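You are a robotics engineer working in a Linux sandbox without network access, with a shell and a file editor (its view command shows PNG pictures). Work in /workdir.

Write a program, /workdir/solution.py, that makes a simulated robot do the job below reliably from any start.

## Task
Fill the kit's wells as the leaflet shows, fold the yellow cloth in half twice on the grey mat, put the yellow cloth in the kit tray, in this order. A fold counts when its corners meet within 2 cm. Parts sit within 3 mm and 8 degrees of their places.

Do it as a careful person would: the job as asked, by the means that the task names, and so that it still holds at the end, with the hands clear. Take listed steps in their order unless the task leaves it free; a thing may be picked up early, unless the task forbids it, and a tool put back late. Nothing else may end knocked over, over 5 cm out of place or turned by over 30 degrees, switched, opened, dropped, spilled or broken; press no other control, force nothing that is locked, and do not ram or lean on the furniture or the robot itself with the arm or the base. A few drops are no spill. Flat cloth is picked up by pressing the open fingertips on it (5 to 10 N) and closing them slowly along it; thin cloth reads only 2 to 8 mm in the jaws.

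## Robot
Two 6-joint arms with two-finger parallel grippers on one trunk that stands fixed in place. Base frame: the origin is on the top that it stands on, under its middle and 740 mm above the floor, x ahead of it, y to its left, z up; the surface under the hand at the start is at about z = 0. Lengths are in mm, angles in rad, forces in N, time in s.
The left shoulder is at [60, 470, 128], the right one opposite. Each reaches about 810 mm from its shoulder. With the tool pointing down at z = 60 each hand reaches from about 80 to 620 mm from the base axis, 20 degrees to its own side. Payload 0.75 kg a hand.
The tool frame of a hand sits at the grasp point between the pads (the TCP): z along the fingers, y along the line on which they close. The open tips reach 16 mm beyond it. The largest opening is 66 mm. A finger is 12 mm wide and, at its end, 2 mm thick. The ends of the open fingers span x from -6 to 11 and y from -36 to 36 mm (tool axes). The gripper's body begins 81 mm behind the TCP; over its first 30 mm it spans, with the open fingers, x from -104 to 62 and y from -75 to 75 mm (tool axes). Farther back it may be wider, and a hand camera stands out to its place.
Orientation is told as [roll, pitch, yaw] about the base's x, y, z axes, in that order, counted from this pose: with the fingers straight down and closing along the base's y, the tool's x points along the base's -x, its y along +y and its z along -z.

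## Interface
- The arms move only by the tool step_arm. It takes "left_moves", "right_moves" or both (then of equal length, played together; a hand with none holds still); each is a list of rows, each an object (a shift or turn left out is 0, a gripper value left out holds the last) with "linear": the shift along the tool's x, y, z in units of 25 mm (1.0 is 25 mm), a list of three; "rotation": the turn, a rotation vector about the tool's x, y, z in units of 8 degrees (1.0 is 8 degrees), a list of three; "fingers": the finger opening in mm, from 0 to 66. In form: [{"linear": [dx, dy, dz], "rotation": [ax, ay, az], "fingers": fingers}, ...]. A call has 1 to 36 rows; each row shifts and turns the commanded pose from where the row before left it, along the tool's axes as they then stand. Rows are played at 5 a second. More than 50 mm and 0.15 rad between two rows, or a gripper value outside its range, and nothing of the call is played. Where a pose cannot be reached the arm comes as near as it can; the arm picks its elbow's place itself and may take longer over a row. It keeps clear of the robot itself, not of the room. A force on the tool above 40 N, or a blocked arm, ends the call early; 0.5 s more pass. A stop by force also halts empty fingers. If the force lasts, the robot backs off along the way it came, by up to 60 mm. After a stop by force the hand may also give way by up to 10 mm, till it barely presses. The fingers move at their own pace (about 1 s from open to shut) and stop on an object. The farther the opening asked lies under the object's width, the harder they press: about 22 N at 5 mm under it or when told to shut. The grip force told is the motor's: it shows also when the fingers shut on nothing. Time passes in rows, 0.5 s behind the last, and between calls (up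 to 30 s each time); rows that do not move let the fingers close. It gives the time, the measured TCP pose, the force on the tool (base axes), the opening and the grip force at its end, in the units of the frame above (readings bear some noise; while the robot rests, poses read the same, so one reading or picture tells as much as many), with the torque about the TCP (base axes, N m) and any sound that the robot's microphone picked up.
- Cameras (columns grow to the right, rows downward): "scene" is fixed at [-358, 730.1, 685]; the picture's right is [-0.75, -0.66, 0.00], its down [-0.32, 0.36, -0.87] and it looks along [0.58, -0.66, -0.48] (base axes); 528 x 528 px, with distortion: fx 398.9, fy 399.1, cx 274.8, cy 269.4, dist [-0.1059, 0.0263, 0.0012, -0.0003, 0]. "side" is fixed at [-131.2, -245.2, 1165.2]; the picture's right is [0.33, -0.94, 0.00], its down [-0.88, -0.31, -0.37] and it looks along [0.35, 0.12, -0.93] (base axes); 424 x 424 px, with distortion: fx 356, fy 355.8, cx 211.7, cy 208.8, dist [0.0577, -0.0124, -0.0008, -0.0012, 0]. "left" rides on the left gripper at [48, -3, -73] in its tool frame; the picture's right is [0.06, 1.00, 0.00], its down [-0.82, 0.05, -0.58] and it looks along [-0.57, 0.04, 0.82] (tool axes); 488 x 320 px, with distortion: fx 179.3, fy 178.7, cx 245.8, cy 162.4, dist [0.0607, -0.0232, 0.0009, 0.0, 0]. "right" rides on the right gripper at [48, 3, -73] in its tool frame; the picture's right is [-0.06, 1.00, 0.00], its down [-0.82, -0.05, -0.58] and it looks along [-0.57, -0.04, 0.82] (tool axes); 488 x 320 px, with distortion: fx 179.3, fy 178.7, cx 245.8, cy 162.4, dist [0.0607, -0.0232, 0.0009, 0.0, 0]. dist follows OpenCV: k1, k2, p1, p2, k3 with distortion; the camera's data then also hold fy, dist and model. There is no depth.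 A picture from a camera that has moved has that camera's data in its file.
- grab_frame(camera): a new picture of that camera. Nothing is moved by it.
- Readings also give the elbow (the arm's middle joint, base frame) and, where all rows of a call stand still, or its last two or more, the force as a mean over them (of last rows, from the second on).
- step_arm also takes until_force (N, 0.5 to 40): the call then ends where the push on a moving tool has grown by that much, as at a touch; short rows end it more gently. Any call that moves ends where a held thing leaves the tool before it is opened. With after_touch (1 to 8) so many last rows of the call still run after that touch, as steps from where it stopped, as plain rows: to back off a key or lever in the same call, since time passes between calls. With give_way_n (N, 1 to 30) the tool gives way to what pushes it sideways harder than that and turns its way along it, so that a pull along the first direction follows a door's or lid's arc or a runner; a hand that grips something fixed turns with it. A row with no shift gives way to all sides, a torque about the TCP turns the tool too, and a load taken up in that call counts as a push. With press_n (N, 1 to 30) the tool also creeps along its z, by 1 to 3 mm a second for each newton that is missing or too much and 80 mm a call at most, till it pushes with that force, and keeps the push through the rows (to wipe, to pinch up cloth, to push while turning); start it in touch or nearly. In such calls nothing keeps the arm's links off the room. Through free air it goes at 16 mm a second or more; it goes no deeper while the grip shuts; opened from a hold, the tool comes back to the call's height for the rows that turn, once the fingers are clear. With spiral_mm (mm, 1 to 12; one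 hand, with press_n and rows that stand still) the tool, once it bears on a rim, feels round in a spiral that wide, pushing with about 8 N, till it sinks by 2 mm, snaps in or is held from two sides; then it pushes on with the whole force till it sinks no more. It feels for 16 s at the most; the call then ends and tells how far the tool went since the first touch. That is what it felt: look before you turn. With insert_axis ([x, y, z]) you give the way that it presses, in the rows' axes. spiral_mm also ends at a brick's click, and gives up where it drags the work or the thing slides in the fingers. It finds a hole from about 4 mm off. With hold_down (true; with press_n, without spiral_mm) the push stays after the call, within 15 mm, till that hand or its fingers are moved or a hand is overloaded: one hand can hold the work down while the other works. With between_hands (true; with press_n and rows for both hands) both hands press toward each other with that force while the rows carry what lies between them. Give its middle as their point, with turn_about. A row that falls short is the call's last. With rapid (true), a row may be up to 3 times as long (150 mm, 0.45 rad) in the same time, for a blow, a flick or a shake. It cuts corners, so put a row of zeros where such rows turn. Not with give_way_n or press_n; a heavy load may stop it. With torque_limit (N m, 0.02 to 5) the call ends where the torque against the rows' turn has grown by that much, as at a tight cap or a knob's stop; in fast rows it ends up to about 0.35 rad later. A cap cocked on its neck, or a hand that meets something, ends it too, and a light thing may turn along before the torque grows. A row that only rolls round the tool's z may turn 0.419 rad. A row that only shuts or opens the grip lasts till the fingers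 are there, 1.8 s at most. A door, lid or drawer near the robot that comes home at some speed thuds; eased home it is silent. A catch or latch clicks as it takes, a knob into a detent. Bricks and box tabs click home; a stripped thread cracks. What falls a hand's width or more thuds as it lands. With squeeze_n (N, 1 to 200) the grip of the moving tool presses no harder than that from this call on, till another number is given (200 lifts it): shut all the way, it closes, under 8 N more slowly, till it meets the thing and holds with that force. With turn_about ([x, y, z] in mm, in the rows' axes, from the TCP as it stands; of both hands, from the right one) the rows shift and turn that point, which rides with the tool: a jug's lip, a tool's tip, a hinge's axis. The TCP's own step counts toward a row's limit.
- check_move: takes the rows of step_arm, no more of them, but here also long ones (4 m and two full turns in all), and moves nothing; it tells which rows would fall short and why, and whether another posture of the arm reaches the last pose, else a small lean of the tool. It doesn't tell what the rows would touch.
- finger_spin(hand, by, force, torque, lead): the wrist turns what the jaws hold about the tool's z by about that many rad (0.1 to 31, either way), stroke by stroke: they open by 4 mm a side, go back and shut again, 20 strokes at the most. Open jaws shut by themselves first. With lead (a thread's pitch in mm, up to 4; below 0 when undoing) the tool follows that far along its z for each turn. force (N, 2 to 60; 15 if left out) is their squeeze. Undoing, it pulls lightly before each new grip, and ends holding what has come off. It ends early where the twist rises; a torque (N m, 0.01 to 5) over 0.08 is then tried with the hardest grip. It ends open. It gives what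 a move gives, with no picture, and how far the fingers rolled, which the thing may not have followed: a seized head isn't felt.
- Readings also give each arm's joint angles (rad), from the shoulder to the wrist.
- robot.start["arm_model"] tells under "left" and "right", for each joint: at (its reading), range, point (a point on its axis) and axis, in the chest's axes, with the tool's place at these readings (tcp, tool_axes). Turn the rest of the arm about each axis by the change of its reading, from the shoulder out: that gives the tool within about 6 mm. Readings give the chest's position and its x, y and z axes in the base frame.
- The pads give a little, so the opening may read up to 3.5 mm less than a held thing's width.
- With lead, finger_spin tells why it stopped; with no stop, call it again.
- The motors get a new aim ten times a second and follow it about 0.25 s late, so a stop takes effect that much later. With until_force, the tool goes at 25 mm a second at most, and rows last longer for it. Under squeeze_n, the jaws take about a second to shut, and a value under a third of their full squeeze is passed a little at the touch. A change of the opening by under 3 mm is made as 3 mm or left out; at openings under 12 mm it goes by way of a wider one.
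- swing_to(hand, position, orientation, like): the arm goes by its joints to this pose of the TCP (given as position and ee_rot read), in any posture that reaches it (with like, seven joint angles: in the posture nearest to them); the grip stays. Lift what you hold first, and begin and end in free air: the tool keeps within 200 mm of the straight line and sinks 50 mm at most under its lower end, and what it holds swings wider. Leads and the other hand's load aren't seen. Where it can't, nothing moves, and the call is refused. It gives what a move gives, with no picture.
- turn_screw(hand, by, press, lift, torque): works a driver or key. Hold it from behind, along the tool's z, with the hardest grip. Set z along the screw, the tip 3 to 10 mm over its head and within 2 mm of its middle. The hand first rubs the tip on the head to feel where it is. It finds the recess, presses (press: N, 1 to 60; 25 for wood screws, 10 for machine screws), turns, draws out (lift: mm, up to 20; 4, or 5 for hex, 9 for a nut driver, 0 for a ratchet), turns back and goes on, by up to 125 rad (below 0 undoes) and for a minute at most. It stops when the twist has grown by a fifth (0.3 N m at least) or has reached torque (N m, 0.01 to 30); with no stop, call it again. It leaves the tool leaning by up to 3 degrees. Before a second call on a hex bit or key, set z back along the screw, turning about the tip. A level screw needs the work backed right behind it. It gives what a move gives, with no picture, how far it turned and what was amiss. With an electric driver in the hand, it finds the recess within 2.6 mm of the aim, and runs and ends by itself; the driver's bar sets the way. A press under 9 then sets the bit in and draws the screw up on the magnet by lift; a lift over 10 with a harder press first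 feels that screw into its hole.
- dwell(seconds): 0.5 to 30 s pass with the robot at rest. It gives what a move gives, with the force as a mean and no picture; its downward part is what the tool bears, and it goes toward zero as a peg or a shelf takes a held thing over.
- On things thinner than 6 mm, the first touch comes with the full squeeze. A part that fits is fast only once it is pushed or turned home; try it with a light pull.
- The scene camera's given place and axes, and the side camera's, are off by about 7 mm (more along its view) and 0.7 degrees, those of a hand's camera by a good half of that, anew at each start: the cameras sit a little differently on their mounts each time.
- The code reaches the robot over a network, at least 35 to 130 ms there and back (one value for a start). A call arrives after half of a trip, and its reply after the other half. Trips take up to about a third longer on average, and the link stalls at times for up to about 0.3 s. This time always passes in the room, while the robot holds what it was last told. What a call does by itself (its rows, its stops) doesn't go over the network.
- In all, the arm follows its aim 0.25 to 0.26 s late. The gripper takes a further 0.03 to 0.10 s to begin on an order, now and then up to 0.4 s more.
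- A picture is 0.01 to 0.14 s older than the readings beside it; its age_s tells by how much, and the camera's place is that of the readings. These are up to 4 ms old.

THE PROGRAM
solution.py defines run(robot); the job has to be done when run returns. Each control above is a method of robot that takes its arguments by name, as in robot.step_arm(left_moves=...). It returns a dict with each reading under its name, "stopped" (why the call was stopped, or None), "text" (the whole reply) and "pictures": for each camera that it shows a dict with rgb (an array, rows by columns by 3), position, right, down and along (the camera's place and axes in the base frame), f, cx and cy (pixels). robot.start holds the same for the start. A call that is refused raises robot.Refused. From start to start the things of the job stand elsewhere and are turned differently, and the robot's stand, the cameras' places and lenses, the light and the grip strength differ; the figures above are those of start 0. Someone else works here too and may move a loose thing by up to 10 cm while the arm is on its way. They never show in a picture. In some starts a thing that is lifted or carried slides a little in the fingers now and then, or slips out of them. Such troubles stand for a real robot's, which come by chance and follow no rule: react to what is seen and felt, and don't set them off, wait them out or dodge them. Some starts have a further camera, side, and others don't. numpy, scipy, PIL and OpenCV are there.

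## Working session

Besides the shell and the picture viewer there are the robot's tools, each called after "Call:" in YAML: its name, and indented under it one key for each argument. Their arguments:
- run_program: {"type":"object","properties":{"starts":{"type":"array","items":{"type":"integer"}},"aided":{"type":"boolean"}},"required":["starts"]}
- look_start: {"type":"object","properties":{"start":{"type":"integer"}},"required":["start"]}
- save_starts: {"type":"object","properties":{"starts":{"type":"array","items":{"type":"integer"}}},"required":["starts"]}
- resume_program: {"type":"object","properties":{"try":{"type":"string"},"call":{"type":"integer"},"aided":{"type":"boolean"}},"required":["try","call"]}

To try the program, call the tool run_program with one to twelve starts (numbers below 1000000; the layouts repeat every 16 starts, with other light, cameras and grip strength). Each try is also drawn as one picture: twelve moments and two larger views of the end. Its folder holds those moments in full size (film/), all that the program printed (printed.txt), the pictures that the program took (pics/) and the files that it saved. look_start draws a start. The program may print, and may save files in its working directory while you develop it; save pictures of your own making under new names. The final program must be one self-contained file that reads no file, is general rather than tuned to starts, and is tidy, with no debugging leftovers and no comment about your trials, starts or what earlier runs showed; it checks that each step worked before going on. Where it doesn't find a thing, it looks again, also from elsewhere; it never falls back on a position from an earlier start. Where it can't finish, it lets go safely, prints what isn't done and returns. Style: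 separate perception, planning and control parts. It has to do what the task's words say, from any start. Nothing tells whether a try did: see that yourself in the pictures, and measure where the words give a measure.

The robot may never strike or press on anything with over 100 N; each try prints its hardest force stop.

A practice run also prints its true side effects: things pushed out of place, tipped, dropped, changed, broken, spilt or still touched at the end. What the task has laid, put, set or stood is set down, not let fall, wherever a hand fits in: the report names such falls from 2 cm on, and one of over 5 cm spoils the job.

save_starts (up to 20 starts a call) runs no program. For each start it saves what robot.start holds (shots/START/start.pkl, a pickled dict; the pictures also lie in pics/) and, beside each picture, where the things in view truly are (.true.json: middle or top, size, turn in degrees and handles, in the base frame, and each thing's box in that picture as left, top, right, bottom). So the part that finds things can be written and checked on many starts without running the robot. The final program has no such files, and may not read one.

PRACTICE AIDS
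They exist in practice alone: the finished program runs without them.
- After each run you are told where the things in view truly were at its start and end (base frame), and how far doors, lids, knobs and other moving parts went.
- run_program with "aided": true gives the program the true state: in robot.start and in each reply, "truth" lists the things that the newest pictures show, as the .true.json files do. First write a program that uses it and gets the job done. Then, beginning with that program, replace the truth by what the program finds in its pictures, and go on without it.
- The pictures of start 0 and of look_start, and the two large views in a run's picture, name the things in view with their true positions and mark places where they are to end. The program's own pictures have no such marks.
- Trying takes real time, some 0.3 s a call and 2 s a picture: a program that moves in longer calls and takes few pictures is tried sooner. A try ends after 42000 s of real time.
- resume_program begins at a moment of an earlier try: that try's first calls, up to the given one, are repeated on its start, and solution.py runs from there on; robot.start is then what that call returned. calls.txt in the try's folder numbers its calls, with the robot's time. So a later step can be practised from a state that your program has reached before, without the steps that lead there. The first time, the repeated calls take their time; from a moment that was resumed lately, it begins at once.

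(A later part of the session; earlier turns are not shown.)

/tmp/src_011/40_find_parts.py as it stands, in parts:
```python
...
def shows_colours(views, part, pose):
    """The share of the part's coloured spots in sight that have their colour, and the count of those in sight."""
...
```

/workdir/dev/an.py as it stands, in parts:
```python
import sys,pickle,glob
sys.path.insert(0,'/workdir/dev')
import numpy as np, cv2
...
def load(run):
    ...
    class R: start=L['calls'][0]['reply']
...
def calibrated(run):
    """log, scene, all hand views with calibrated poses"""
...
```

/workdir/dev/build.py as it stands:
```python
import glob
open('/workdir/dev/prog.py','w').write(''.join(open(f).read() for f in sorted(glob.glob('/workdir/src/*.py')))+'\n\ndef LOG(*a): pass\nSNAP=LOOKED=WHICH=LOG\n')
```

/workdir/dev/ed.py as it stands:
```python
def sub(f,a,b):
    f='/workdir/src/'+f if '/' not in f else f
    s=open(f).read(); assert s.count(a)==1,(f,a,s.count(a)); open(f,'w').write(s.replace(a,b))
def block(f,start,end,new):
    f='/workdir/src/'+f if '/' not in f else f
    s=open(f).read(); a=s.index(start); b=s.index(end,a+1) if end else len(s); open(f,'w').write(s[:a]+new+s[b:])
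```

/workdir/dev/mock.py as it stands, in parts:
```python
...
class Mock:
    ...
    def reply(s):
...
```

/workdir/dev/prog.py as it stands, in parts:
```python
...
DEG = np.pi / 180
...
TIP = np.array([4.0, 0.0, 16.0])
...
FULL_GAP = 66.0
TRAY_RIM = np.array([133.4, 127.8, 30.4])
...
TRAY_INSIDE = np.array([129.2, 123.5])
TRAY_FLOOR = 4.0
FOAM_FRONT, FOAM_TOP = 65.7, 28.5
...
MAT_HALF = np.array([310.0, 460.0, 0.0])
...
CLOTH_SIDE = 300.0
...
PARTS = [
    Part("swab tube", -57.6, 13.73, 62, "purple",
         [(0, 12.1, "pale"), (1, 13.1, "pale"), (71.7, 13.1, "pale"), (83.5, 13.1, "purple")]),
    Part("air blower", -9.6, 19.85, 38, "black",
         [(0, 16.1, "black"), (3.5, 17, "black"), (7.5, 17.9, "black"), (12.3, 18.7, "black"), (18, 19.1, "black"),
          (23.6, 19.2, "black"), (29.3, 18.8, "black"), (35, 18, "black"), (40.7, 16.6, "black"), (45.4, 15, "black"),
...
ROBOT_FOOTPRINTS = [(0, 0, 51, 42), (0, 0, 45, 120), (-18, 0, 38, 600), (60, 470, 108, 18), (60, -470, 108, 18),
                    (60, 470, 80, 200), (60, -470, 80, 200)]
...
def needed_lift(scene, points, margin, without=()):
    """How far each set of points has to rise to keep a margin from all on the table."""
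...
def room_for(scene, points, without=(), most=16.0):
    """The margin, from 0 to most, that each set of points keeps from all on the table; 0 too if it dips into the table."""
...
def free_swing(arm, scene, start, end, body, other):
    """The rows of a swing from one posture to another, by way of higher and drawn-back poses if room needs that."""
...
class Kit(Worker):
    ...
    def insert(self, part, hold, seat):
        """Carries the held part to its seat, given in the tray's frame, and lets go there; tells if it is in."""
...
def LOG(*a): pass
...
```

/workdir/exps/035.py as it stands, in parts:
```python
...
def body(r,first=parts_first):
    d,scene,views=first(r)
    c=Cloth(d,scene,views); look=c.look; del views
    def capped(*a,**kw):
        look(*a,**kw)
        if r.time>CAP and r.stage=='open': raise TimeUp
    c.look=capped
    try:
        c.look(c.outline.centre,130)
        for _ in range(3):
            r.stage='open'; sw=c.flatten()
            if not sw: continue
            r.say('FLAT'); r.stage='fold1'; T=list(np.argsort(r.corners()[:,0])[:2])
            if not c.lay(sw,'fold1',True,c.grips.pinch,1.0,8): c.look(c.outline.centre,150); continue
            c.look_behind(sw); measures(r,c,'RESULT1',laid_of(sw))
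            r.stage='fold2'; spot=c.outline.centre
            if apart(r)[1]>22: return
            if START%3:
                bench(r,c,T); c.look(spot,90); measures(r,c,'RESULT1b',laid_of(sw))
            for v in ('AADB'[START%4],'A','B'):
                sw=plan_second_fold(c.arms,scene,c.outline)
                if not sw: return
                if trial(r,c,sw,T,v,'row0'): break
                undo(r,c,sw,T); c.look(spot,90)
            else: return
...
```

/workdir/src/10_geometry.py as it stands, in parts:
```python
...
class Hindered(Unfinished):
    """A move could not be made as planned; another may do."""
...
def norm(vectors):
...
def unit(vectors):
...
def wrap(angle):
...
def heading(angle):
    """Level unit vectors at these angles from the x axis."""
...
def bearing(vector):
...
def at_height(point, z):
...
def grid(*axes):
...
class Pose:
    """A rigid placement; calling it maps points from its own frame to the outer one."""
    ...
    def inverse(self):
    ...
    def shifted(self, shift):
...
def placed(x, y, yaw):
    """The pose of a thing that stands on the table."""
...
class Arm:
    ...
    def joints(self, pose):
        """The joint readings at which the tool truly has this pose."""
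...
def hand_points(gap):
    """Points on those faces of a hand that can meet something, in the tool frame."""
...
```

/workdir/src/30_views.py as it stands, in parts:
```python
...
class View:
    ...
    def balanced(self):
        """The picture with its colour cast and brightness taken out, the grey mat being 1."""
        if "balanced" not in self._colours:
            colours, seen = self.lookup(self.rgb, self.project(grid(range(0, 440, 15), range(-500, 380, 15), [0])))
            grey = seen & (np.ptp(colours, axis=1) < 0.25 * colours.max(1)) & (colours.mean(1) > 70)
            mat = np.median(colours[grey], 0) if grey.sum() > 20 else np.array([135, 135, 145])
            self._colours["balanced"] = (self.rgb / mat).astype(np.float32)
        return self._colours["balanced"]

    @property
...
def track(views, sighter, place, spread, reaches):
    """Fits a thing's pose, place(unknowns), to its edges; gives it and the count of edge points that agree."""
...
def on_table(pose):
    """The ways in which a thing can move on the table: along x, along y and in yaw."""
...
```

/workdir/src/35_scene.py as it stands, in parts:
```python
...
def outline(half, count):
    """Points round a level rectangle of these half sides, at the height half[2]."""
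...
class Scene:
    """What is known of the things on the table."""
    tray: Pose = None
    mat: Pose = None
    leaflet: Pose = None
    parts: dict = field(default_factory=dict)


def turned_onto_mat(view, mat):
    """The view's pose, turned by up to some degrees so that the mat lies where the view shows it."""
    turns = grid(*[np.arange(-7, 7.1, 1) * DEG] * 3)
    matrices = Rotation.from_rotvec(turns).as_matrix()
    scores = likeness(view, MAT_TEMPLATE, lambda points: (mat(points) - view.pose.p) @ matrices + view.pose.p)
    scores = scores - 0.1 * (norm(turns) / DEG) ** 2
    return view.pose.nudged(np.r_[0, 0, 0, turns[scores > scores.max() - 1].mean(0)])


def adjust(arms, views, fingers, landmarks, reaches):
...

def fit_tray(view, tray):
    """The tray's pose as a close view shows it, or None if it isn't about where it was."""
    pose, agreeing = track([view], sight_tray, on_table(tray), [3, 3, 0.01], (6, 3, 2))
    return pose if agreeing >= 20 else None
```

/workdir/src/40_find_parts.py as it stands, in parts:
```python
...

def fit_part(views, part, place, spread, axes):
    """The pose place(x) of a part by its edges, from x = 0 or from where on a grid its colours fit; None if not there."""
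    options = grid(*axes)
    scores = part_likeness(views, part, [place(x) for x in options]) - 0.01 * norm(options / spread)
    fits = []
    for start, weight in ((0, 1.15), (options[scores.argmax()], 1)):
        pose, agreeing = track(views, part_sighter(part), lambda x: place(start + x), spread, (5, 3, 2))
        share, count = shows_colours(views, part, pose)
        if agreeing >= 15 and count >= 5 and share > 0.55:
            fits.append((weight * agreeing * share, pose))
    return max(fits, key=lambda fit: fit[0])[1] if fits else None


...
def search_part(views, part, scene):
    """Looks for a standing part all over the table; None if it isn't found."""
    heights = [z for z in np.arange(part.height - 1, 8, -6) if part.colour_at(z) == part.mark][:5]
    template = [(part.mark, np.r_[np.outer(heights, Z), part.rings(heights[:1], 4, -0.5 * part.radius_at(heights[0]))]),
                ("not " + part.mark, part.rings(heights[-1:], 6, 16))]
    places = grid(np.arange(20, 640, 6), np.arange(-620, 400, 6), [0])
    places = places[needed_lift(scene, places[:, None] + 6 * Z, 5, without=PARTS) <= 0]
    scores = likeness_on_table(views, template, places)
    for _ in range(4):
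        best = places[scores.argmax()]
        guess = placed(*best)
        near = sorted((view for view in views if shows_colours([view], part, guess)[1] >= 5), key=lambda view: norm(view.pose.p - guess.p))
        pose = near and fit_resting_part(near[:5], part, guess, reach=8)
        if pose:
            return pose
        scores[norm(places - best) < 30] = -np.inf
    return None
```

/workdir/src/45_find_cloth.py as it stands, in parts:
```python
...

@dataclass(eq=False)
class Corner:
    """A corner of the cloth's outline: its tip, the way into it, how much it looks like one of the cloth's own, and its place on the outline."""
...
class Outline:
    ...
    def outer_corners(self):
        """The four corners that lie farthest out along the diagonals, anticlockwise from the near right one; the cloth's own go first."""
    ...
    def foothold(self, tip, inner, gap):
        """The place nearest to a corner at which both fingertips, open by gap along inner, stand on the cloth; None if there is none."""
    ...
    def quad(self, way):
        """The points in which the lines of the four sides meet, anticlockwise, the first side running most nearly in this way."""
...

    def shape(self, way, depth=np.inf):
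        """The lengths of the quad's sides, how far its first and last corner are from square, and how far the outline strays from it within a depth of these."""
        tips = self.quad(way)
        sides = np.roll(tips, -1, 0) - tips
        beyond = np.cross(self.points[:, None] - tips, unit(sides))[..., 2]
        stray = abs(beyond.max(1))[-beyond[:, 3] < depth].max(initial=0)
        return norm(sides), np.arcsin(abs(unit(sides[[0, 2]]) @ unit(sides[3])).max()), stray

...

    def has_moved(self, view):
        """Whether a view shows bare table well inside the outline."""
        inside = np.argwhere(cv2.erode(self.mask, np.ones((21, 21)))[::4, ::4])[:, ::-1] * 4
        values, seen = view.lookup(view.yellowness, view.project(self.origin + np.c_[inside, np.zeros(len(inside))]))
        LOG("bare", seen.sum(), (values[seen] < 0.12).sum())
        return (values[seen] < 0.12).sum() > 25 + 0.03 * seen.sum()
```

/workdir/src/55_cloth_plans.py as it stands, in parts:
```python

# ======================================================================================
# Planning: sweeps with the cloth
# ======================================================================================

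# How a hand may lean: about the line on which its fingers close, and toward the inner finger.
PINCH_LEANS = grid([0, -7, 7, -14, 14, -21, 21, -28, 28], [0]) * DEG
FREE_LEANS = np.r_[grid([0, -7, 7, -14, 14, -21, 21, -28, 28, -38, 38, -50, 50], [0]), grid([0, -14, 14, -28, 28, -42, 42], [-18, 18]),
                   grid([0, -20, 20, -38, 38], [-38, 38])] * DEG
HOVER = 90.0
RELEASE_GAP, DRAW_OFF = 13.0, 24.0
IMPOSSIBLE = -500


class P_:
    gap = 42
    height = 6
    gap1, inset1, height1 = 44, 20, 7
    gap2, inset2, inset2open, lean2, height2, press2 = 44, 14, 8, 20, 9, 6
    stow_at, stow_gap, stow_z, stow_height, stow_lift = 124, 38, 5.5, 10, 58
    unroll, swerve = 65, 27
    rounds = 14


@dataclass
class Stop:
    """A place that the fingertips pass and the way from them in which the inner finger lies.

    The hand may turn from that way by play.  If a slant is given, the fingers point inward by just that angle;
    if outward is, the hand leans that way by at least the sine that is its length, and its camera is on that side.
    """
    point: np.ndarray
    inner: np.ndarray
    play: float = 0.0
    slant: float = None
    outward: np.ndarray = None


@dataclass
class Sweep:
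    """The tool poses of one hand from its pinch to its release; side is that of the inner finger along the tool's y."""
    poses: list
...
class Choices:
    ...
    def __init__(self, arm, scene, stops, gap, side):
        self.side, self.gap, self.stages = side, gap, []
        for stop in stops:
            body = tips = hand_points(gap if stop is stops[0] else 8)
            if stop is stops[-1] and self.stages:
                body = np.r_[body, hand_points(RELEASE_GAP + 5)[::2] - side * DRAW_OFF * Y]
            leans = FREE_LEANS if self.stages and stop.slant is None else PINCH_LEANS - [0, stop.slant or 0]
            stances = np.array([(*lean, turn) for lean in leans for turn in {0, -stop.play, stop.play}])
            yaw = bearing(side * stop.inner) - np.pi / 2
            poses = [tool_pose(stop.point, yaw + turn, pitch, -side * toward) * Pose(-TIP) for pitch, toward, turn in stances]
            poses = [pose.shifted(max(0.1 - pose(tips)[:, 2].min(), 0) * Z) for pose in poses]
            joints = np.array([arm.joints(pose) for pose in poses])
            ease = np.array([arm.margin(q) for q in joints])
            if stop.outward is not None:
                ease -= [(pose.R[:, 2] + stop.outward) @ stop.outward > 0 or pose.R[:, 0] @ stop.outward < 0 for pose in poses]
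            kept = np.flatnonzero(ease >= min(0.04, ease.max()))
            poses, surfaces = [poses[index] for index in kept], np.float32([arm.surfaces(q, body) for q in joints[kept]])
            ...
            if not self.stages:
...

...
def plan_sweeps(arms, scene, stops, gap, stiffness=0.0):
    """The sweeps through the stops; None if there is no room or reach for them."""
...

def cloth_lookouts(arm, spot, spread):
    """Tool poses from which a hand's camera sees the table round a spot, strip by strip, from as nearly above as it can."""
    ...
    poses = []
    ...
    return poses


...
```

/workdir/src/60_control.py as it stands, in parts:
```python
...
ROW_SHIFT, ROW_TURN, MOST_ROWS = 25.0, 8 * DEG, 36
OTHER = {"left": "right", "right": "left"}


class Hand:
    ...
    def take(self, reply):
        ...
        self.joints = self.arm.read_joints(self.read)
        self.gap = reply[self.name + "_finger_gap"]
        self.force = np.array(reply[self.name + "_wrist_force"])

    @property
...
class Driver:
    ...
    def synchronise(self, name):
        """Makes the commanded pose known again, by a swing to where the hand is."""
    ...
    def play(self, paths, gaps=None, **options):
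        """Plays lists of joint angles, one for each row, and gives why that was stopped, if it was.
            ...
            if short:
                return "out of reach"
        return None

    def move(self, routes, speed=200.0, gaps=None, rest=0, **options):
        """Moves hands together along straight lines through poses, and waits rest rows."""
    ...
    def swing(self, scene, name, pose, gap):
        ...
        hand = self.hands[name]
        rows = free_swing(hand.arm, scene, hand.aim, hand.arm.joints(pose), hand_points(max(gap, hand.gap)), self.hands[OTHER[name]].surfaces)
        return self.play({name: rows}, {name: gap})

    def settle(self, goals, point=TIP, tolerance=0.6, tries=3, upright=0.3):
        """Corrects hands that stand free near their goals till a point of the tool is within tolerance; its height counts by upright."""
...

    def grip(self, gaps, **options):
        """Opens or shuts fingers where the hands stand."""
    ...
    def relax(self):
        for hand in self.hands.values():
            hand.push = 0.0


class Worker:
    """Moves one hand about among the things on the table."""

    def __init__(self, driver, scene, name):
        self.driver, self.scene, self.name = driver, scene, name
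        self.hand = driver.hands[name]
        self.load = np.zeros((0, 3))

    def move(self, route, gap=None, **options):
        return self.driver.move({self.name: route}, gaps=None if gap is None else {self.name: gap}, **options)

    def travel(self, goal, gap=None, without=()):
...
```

View /tmp/s.png

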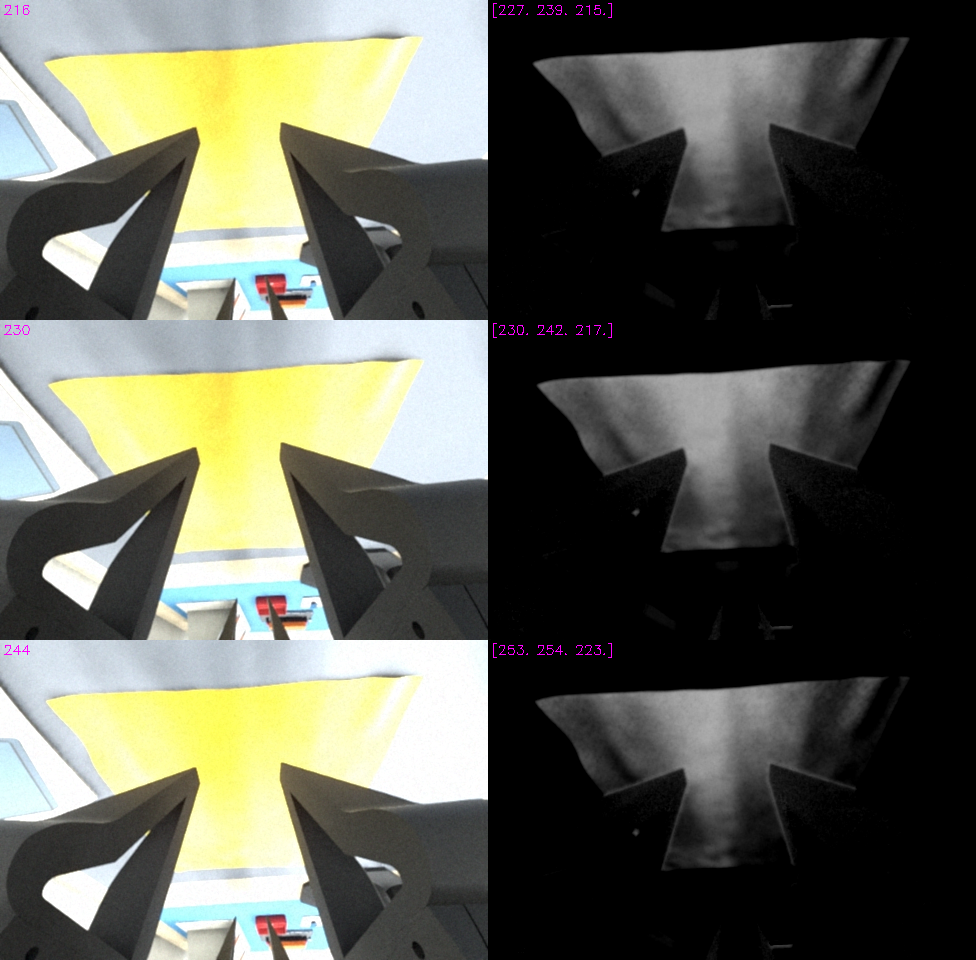

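```bash
cd /workdir && mkdir -p old/035 && cp src/*.py old/035/ && cat > /tmp/e1.py <<'E'
import sys; sys.path.insert(0,'/workdir/dev')
from ed import *
sub('30_views.py',"(colours.mean(1) > 70)","(colours.mean(1) > 70) & (colours.max(1) < 248)")
E
python3 /tmp/e1.py && python3 dev/build.py && cat > /tmp/b.py <<'E'
import sys; sys.path.insert(0,'/workdir/dev')
from an import *
L,sc,vs=calibrated('035_start102')
for v in vs:
    if v.index in (216,230,244):
        y=v.yellowness; reg=y[70:120,120:380]; print(v.index,np.round((v.rgb/v.balanced).reshape(-1,3)[50000]),np.percentile(reg,[0.5,5,50]).round(3).tolist(),np.percentile(y[:25],[50,99]).round(3).tolist())
E
python3 /tmp/b.py; sed -n 10,20p runs/035_start96/log.txt | cut -c1-220
```

```text
216 [190. 198. 206.] [0.188, 0.283, 0.555] [-0.012, 0.003]
230 [190. 201. 209.] [0.19, 0.288, 0.551] [-0.008, 0.008]
244 [208. 217. 226.] [0.108, 0.202, 0.483] [-0.001, 0.043]
[135 188s] PULL left [ 91.4 105.    0. ] [ -44.6 -158.9    0. ] c1@2 m0.80 18
[137 194s] bare 366 0
[140 198s] touch l [1.2 1.4 1.8]
[142 203s] slid [(array([ 66.2, -44.9,   4.5]), array([-1.7, 11.2,  6.1]))]
[151 214s] LOOK open 4 [[47, 168, 11], [56, -57, 11], [349, -14, 1], [302, 276, 1]] [225, 276, 294, 296, 353, 414] 0.92 32.0 | seen 89 [311, 293, 242, 295] 16 35 MB 279
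[151 214s] not clear between
[151 214s] SPREAD -1 [-155.   40.    0.] -105 ('left', 'right') [(array([ 55.2, -60. ]), 'c1@4 m0.65'), (array([345.6, -12.1]), 'c2@4 m0.81')] [array([ 0., 36.]), array([-62.,  27.])]
[153 224s] HINDERED there is no clear way for a hand
[163 236s] LOOK open 4 [[47, 168, 11], [56, -57, 11], [349, -14, 1], [302, 276, 1]] [225, 276, 294, 296, 353, 414] 0.92 32.0 | seen 88 [311, 296, 244, 296] 16 18 MB 279
[163 236s] not clear between
[163 236s] SPREAD -1 [-155.   40.    0.] -93 ('left', 'right') [(array([ 54.8, -58.7]), 'c1@2 m0.71'), (array([345.4, -13.1]), 'c2@4 m0.81')] [array([ 0., 24.]), array([-62.,  27.])]
```

```bash
cd /workdir && cat > /tmp/e2.py <<'E'
import sys; sys.path.insert(0,'/workdir/dev')
from ed import *
# ---------------- perception
block('30_views.py','            grey = seen &','        return self._colours["balanced"]','''            grey = seen & (np.ptp(colours, axis=1) < 0.25 * colours.max(1)) & (colours.mean(1) > 70)
            samples = colours[grey & (colours.max(1) < 248)], colours[grey]
            mat = next((np.median(sample, 0) for sample in samples if len(sample) > 20), np.array([135, 135, 145]))
            self._colours["balanced"] = (self.rgb / mat).astype(np.float32)
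''')
sub('35_scene.py','''    parts: dict = field(default_factory=dict)
''','''    parts: dict = field(default_factory=dict)
    seated: list = field(default_factory=list)

    def set_tray(self, tray):
        """Gives the tray a new pose; the parts in its wells go with it."""
        for part in self.seated:
            self.parts[part] = tray * self.tray.inverse() * self.parts[part]
        self.tray = tray

    def floor_at(self, point):
        return TRAY_FLOOR * (abs(self.tray.inverse()(point)[:2]) < TRAY_INSIDE).all()
''')
block('35_scene.py','def fit_tray(view, tray):',None,'''def fit_tray(views, tray, spread=3):
    """The tray's pose as close views show it, or None if it isn't about where it was."""
    pose, agreeing = track(views, sight_tray, on_table(tray), spread * np.array([1, 1, 1 / 300]), (6, 3, 2))
    LOG("tray fit", agreeing, pose.p - tray.p)
    return pose if agreeing >= 20 * len(views) else None
''')
sub('40_find_parts.py','places = places[needed_lift(scene, places[:, None] + 6 * Z, 5, without=PARTS) <= 0]','places = places[room_for(scene, places[:, None] + 6 * Z, without=PARTS) > 5]')
sub('40_find_parts.py','guess = placed(*best)\n','guess = Pose(at_height(best, scene.floor_at(best)))\n')
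sub('40_find_parts.py','Looks for a standing part all over the table; None','Looks for a standing part all over the table and in the tray\'s bay; None')
sub('40_find_parts.py','def fit_part(views','''def is_seen_at(views, part, pose):
    share, count = shows_colours(views, part, pose)
    LOG("seen", part.name, round(share, 2), count)
    return count >= 5 and share > 0.55


def fit_part(views''')
block('45_find_cloth.py','    def shape(self','    def has_moved','''    def shape(self):
        """The lengths of the quad's sides from the shortest up, how far its corners are from square, and how far the outline strays from it."""
        tips = self.quad(X)
        sides = np.roll(tips, -1, 0) - tips
        beyond = np.cross(self.points[:, None] - tips, unit(sides))[..., 2]
        return np.sort(norm(sides)), np.arcsin(abs((unit(sides) * np.roll(unit(sides), 1, 0)).sum(1)).max()), abs(beyond.max(1)).max()

    def has_folds(self, folds, slack=0.0):
        """Whether the outline is that of the cloth lying flat after so many folds in half, to within some slack."""
        sides, skew, stray = self.shape()
        least, most, most_skew, most_stray = FOLDED_SHAPES[folds]
        return (sides > np.subtract(least, slack)).all() and (sides < most).all() and skew < (most_skew + slack / 4) * DEG and stray < most_stray + slack

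    def lies_in_bay(self, tray):
        x, y, _ = tray.inverse()(self.points).T
        return -TRAY_RIM[0] < x.min() and x.max() < FOAM_FRONT + 8 and abs(y).max() < TRAY_RIM[1]

''')
sub('45_find_cloth.py','@dataclass(eq=False)\nclass Corner:','''# For no fold, one and two: the least and the greatest lengths of the sides, the greatest skew in degrees and the greatest stray.
FOLDED_SHAPES = [(286, 312, 4, 10.5), ([138, 138, 280, 280], [156, 156, 312, 312], 5, 14), (132, 168, 8, 15)]


@dataclass(eq=False)
class Corner:''')

# ---------------- planning
block('55_cloth_plans.py','class P_:','@dataclass\nclass Stop:','')
sub('55_cloth_plans.py','IMPOSSIBLE = -500\n','IMPOSSIBLE = -500\n')
sub('55_cloth_plans.py','''    The hand may turn from that way by play.  If a slant is given, the fingers point inward by just that angle;
    if outward is, the hand leans that way by at least the sine that is its length, and its camera is on that side.
    """''','''    The hand may turn from that way by play.  If it is to be level, both fingertips are equally high.
    """''')
sub('55_cloth_plans.py','''    slant: float = None
    outward: np.ndarray = None
''','''    level: bool = False
''')
sub('55_cloth_plans.py','leans = FREE_LEANS if self.stages and stop.slant is None else PINCH_LEANS - [0, stop.slant or 0]','leans = FREE_LEANS if self.stages and not stop.level else LEVEL_LEANS')
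sub('55_cloth_plans.py','PINCH_LEANS = ','LEVEL_LEANS = ')
block('55_cloth_plans.py','            if stop.outward is not None:','            kept = ','')
block('55_cloth_plans.py','''# ======================================================================================
# Planning: spreading the cloth''','def cloth_lookouts','''# ======================================================================================
# Planning: what to do with the cloth
# ======================================================================================

SPREAD_GAP, FOLD_GAP, RIDGE_GAP, STOW_GAP = 42, 44, 38, 38
# Where the folded edge is laid, the best place first, and the way there: x in that place's frame, z, and a swerve in degrees.
STRIP_PLACES = [placed(x, y, -37 * DEG) * Pose(50 * X) for x, y in ((210, 112), (212, 124), (198, 112), (200, 126), (225, 124))]
STRIP_WAY = [(-178, 155, 0), (-158, 129, 0), (-113, 117, 0), (-22, 26, 0), (0, 7, 0)]
PACKET_PLACES = [placed(x, y, yaw * DEG) for x, y, yaw in ((182, 58, -128), (190, 55, -135), (172, 72, -135), (195, 70, -128), (172, 58, -150))]
PACKET_WAY = [(-190, 155, -20), (-170, 129, -20), (-133, 116, 0), (-48, 25, 0), (-30, 11, 0), (0, 9, 0)]
BEHIND_FOLD = -57 * X


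@dataclass
class Move:
    """Something to do with the cloth: the hands' sweeps, where its middle will lie then, and how hard the fingertips press at first."""
    kind: str
    sweeps: dict
    middle: np.ndarray
    force: float


def turning(start, end, share):
    return heading(bearing(start) + share * wrap(bearing(end) - bearing(start)))


def line_across(start, end):
    """A frame midway between two points with its y toward the second, and half their distance."""
    return placed(*(start + end)[:2] / 2, bearing(np.cross(end - start, Z))), norm(end - start) / 2


def middle_line(outline, way):
    """The same for the line that halves the cloth across this way."""
    tips = outline.quad(way)
    return line_across(*(tips[[0, 3]] + tips[[1, 2]]) / 2)


def gate_of(scene):
    """A frame in the gap between the mast and the nearest part in its well, with its x on the way into the tray's bay."""
    part = min(PARTS, key=lambda part: norm(scene.tray(part.well.p)))
    well = at_height(scene.tray(part.well.p), 0)
    return line_across(ROBOT_FOOTPRINTS[0][2] * unit(well), well - part.radius * unit(well))[0]


def edge_options(outline, creased):
    """Pairs of corners to lift the cloth by, anticlockwise, those first that are likeliest to be the ends of one of its edges.

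    Each comes with whether that is sure, which it isn't near the creased places.
    """
    corners, options = outline.corners(), []
    merits = {corner: corner.merit * all(norm((corner.tip - place)[:2]) > 70 for place in creased) for corner in corners}
    for first, second in itertools.permutations(corners, 2):
        edge, way = outline.edge(first, second), unit(second.tip - first.tip)
        if len(edge) <= len(outline.points) / 2 and 225 < norm(second.tip - first.tip) < 345:
            passed = max([c.merit for c in corners if 0 < (c.place - first.place) % len(outline.points) < len(edge) + 30], default=0)
            bow = abs(np.cross(edge - first.tip, way)[:, 2]).max()
            straight, whole = np.exp(-(bow / 30) ** 2), np.exp(-((norm(np.diff(edge, axis=0)).sum() - CLOTH_SIDE) / 30) ** 2)
            sure = min(merits[first], merits[second]) > 0.45 + 0.2 * way[1] and bow < 24 and whole > 0.5
            options.append((merits[first] + merits[second] + straight + whole - 0.5 * passed + sure * (3 - way[1] / 2), first, second, sure))
    return [option[1:] for option in sorted(options, key=lambda option: -option[0])]


def spread_stops(pinches, place):
    """Stops that lift the cloth till it hangs from both hands, and lay it out along a frame's x, with the held edge tucked in at its origin."""
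    way = np.sign(place.R[0, 0])
    ends = np.array([pinches[name].point for name in ("right", "left")])
    across, half, stops = unit(ends[1] - ends[0]), norm(ends[1] - ends[0]) / 2, {}
    inner = np.sign(pinches["left"].inner @ np.cross(across, Z)) * way * place.R[:, 0]
    path = [(-268, 300), (-258, 240), (-215, 218), (-113, 105), (-40, 25), (0, 6)]
    for name, side in (("right", -1), ("left", 1)):
        pinch = pinches[name]
        halfway = (ends.mean(0) + place(path[0][0] * X)) / 2 + side * (half - 3) * turning(across, way * place.R[:, 1], 0.5)
        stops[name] = [pinch, Stop(pinch.point - side * 3 * across + 70 * Z, pinch.inner, 20 * DEG),
                       Stop(halfway + 220 * Z, turning(pinch.inner, inner, 0.5), 20 * DEG)]
        stops[name] += [Stop(place([x, way * side * half, z]), inner) for x, z in path]
    return stops


def folding_stops(line, spots, place, way):
    """Stops that pinch the cloth at spots along a frame's y, lift it till its halves hang together, and lay it down by a way to a place.

    Its free end brushes the table in passing and so trails flat, and the rest comes down drawn tight.
    With a swerve the left hand starts farther back, turned by that angle about the right one, and so brushes longer.
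    """
    stops = {}
    for name, y in spots.items():
        slack = y - np.sign(y)
        stops[name] = [Stop(line(y * Y), -line.R[:, 0]), Stop(line([0, slack, 153]), -line.R[:, 0])]
        for x, z, swerve in way:
            frame = place * placed(x, spots["right"], swerve * DEG)
            stops[name].append(Stop(frame([0, slack - spots["right"], z]), -frame.R[:, 0], level=z < 30))
    return stops


def in_a_row(made, kind):
    return len(list(itertools.takewhile(lambda move: move.startswith(kind), made[::-1])))


class ClothPlanner:
    """Gives the moves for which there is room and reach, the best first."""

    def __init__(self, arms, scene):
        self.arms, self.scene = arms, scene
        far_edge = grid([132], np.linspace(-170, 170, 12), [5])
        squares = [placed(x, 165, 0) for x in range(255, 210, -5)]
        self.square = next((square for square in squares if room_for(scene, square(far_edge)) > 10), squares[-1])

    def next_moves(self, outline, folds, made, left_at):
        """Moves that bring the job on from so many folds; made lists the kinds of move so far, and left_at is where the fingers last let go."""
        if folds:
            yield from self.second_folds(outline) if folds == 1 else self.stows(outline)
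            yield from self.shifts(outline, (STRIP_PLACES, PACKET_PLACES)[folds - 1][0](BEHIND_FOLD))
            yield from self.hangs(outline, left_at[-1])
        else:
            if outline.has_folds(0, np.clip(1.5 * (len(made) - 7), 0, 12)):
                yield from self.first_folds(outline)
            yield from self.opening_moves(outline, made, left_at)

    def opening_moves(self, outline, made, left_at):
        pulled, slid, share = in_a_row(made, "pull"), in_a_row(made, "slide"), outline.area / CLOTH_SIDE ** 2
        if made == ["misfold"] or (share < 0.5 and pulled >= 4) or (share < 0.3 and in_a_row(made, "hang") == 1):
            yield from self.hangs(outline, left_at[-1])
        if (in_a_row(made, "spread") and share > 0.75) or (0 < slid < 3 and share < 0.95):
            way = 1 if made[-1].endswith("near") else -1
            for sign in (1, -1):
                yield from itertools.islice(self.unrollings(outline, sign * way), 1)
        pulls = self.pulls(outline, left_at[-1] if pulled else np.inf)
        if len(made) < 2 or (share > 0.9 and pulled < 4):
            yield from itertools.islice(pulls, 1)
        for first, second, sure in edge_options(outline, [] if pulled or slid else left_at)[:5] if share > 0.4 else []:
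            if sure or pulled >= 5:
                yield from itertools.islice(self.spreads(outline, first, second), 1)
        yield from pulls

    def moves(self, kind, stops, middle, gap, force, stiffness=20):
        """The move through these stops, or none if it can't be made."""
        sweeps = plan_sweeps(self.arms, self.scene, stops, gap, stiffness)
        return [Move(kind, sweeps, middle, force)] if sweeps else []

    def drags(self, kind, point, shift, middle):
        """Moves that draw a point of the cloth along under the shut fingertips of either hand."""
        for name, yaw in itertools.product(self.arms, np.array([0, 90, 45, -45]) * DEG):
            yield from self.moves(kind, {name: [Stop(place, heading(yaw), level=True) for place in (point, point + shift)]}, middle, 0, 6)

    def lies_free(self, points, margin):
        """Whether these points are on the mat and clear of all things."""
        return room_for(self.scene, points + margin * Z) > margin and (abs(self.scene.mat.inverse()(points)[:, :2]) <= MAT_HALF[:2] + 1).all()

    def pull_options(self, outline, last):
        """Corners and shifts to draw them outward by, those first that take up most slack and leave the cloth nearest to its place."""
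        corners, options = outline.outer_corners(), []
        for index, corner in enumerate(corners):
            others = np.roll([other.tip for other in corners], -index, 0)[1:]
            spans, full = norm(corner.tip - others), (CLOTH_SIDE - 4) * np.sqrt([1, 2, 1])
            ways = unit(np.linspace(unit(corner.tip - others[0]), unit(corner.tip - others[2]), 9))
            for shift in (ways[:, None] * np.arange(30, 340, 15)[:, None]).reshape(-1, 3):
                goal = corner.tip + shift
                drawn = norm(goal - others)
                tips = np.r_[[goal], goal + np.minimum(drawn, full)[:, None] * unit(others - goal)]
                taken_up = np.minimum(drawn - spans, np.maximum(np.minimum(4 * (full - spans - 6), 1.2 * (full - spans) + 30), 0))
                merit = taken_up @ [1, 0.5, 1] * (0.6 + 0.4 * corner.merit) * (0.4 if norm(corner.tip - last) < 60 else 1)
                (x, y, _), middle = self.square.inverse()([goal, tips.mean(0)])
                merit -= norm(middle * [1, 0.6, 0]) ** 2 / 60 + (abs(x) - 0.75 * abs(y)) ** 2 / 80 + 0.05 * norm(shift)
                if x < 146 and y < 222:
                    options.append((merit, corner, shift, tips))
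        for _, corner, shift, tips in sorted(options, key=lambda option: -option[0]):
            trail = np.r_[np.linspace(tips, np.roll(tips, 1, 0), 12).reshape(-1, 3), np.linspace(corner.tip, tips[0], 12)]
            if room_for(self.scene, trail + 6 * Z) > 6 and self.lies_free(tips[:1], 6):
                yield corner, shift

    def pulls(self, outline, last):
        """Moves that draw a corner outward over the table."""
        for corner, shift in itertools.islice(self.pull_options(outline, last), 0, 90, 3):
            point = outline.foothold(corner.tip, corner.inward, 12)
            if point is not None:
                LOG("PULL", corner.tip, shift, WHICH(corner), round(norm(point - corner.tip)))
                yield from itertools.islice(self.drags("pull", point, shift, self.square(-20 * X)), 1)

    def shifts(self, outline, goal):
        """Moves that draw the folded cloth to a goal by its leading edge."""
        shift = goal - outline.centre
        lead = outline.points[(unit(outline.points - outline.centre) @ shift).argmax()]
        return self.drags("shift", lead - 25 * unit(shift), shift, goal) if norm(shift) > 25 else []

    def spreads(self, outline, first, second):
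        """Moves that lift the cloth by a pair of corners and lay it out, away from the robot or toward it."""
        inner = np.cross(Z, unit(second.tip - first.tip))
        points = [outline.foothold(corner.tip, inner, SPREAD_GAP) for corner in (first, second)]
        if any(point is None for point in points) or norm(points[0] - points[1]) < 190:
            return
        options = [("spread away", ("right", "left"), placed(103, 0, 0))]
        options += [("spread near", ("left", "right"), placed(x, y, np.pi)) for x, y in ((-155, 40), (-145, 30), (-130, 30), (-120, 10))]
        for kind, names, place in options:
            pinches, place = {name: Stop(point, inner) for name, point in zip(names, points)}, self.square * place
            if unit(pinches["left"].point - pinches["right"].point)[1] > -0.2:
                LOG("SPREAD", kind, place.p, [(c.tip[:2], WHICH(c)) for c in (first, second)])
                yield from self.moves(kind, spread_stops(pinches, place), place(-130 * X), SPREAD_GAP, 5, stiffness=0)

    def unrollings(self, outline, way):
        """Moves that draw the spread cloth away (way 1) or near (-1), so that a tuck in the trailing edge rolls out."""
        edge, _ = line_across(*outline.quad(way * X)[1:3])
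        for shift in grid([65, 50], [0, 20, -20, 40, -40, 60, -60], [0]) @ edge.R.T:
            if self.lies_free(outline.points[::10] + shift, 4):
                stops = [Stop(edge(-25 * X) + step, edge.R[:, 1]) for step in (0, shift)]
                yield from self.moves("slide away" if way > 0 else "slide near", {"left": stops}, outline.centre + shift, 60, 6)

    def hangs(self, outline, fold):
        """Moves that lift the top layer by a corner far from a fold till all folds fall open, and lay the cloth out again."""
        corners = sorted(outline.corners(), key=lambda corner: -norm(corner.tip - fold) - 40 * corner.merit)
        for corner, (x, y, yaw) in itertools.product(corners, ((110, 125, 47), (80, 140, 58), (-95, 110, 125))):
            point, place = outline.foothold(corner.tip, corner.inward, SPREAD_GAP), self.square * placed(x, y, yaw * DEG)
            if point is not None:
                LOG("HANG", corner.tip, WHICH(corner), yaw)
                stops = [Stop(point, corner.inward, 15 * DEG), Stop(point + 90 * Z, corner.inward, 20 * DEG)]
                stops += [Stop(place([x, 0, z]), -place.R[:, 0], play * DEG) for x, z, play in ((-270, 340, 40), (-200, 240, 20), (25, 35, 0), (-5, 6, 0))]
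                yield from self.moves("hang", {"left": stops}, place(-170 * X), SPREAD_GAP, 2, stiffness=0)

    def first_folds(self, outline):
        """Moves that pinch the flat cloth at both ends of its middle line, and lay it down as a strip."""
        line, half = middle_line(outline, X)
        for place in STRIP_PLACES:
            stops = folding_stops(line, {"right": 20 - half, "left": half - 20}, place, STRIP_WAY)
            yield from self.moves("first fold", stops, place(BEHIND_FOLD), FOLD_GAP, 8)

    def second_folds(self, outline):
        """Moves that pinch both layers of the strip at the ends of its middle line, and lay it down as a packet that faces the gate."""
        tips = outline.quad(X)
        along = max(tips[1] - tips[0], tips[3] - tips[0], key=norm)
        line, half = middle_line(outline, along * np.sign(along @ gate_of(self.scene).R[:, 0]))
        for place in PACKET_PLACES:
            stops = folding_stops(line, {"right": half - 14, "left": 22 - half}, place, PACKET_WAY)
            yield from self.moves("second fold", stops, place(BEHIND_FOLD), FOLD_GAP, 8)

    def stows(self, outline):
        """Moves that take the packet by its raised fold and draw it low over the rim into the tray's bay, so that it never hangs."""
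        gate, tray = gate_of(self.scene), self.scene.tray
        tips = outline.quad(gate.R[:, 0])
        back, edge = (tips[0] + tips[3]) / 2, line_across(*tips[1:3])[0]
        way = [Stop(gate([x, 0, z]), -gate.R[:, 0]) for x, z in ((-25, 53), (40, 58))]
        way += [Stop(tray(point), tray.R @ heading(turn * DEG), level=point[2] < 40) for point, turn in
                (((-42, 55, 58), 75), ((-38, -10, 48), 90), ((-34, -42, 30), 90), ((-32, -62, TRAY_FLOOR + 10), 90))]
        for deeper, height, force in ((0, 5.5, 0), (8, 0, 7), (8, 0, 9)):
            point = edge([edge.inverse()(back)[0] + 124 + (STOW_GAP - deeper) / 2, 0, height])
            stops = [Stop(point, -edge.R[:, 0]), Stop(point + edge.R @ [5, 0, 25], -edge.R[:, 0])] + way
            yield from self.moves("stow", {"right": stops}, at_height(tray(-32 * X), 0), STOW_GAP + deeper, force)


''')

# ---------------- control
sub('60_control.py','''        self.gap = reply[self.name + "_finger_gap"]
''','''        self.gap = reply[self.name + "_finger_gap"]
        self.holds = reply[self.name + "_gripper_force"] > 4 and self.gap > 0.7
''')
block('60_control.py','        rows = free_swing(hand.arm','    def settle','''        for _ in range(3):
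            rows = free_swing(hand.arm, scene, hand.aim, hand.arm.joints(pose), hand_points(max(gap, hand.gap)), self.hands[OTHER[name]].surfaces)
            if self.play({name: rows}, {name: gap}) in (None, OUT_OF_REACH):
                return
            self.move({name: hand.goal.shifted(25 * Z)}, speed=60)
        raise Hindered("a hand met something")

''')
sub('60_control.py','                return "out of reach"','                return OUT_OF_REACH')
sub('60_control.py','OTHER = {"left": "right", "right": "left"}\n','OTHER = {"left": "right", "right": "left"}\nOUT_OF_REACH = "out of reach"\n')
sub('60_control.py','''            hand.push = 0.0


class Worker''','''            hand.push = 0.0

    def retire(self):
        """Sets down what the hands hold, opens them and takes them clear of all things."""
        self.relax()
        for name, hand in self.hands.items():
            self.synchronise(name)
            if hand.holds:
                self.move({name: hand.goal.shifted(-hand.goal(TIP)[2] * Z)}, speed=22, until_force=6)
                self.grip({name: min(hand.gap + 15, FULL_GAP)})
            self.move({name: hand.goal.shifted(max(150 - hand.goal.p[2], 0) * Z)}, speed=80)


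class Worker''')
E
python3 /tmp/e2.py && python3 - <<'E'
import pickle
s=pickle.load(open('/workdir/shots/0/start.pkl','rb')); print([k for k in s if 'grip' in k])
E
grep -h "pinched" runs/035_start10[0-2]/log.txt | head -3; python3 - <<'E'
import sys; sys.path.insert(0,'/workdir/dev')
from an import *
L=load('035_start101')
print(sorted({(round(c['reply']['right_finger_gap']),round(c['reply']['right_gripper_force'])) for c in L['calls'] if 'right_finger_gap' in c['reply']}))
E
```

```text
['left_gripper_force', 'right_gripper_force']
[200 275s] pinched r 10N gap 2.3 l 11N gap 5.5
[156 217s] pinched r 8N gap 2.0 l 10N gap 0.0
[195 281s] pinched l 6N gap 2.7 r 6N gap 2.7
[(2, 33), (3, 7), (3, 9), (3, 10), (3, 33), (4, 33), (5, 8), (5, 9), (15, 0), (16, 0), (17, 0), (20, 33), (24, 33), (31, 33), (33, 0), (34, 33), (35, 0), (40, 0), (42, 0), (43, 32), (43, 33), (44, 0), (46, 0), (51, 0), (52, 0), (53, 0), (54, 0), (64, 0), (65, 0), (66, 0)]
```

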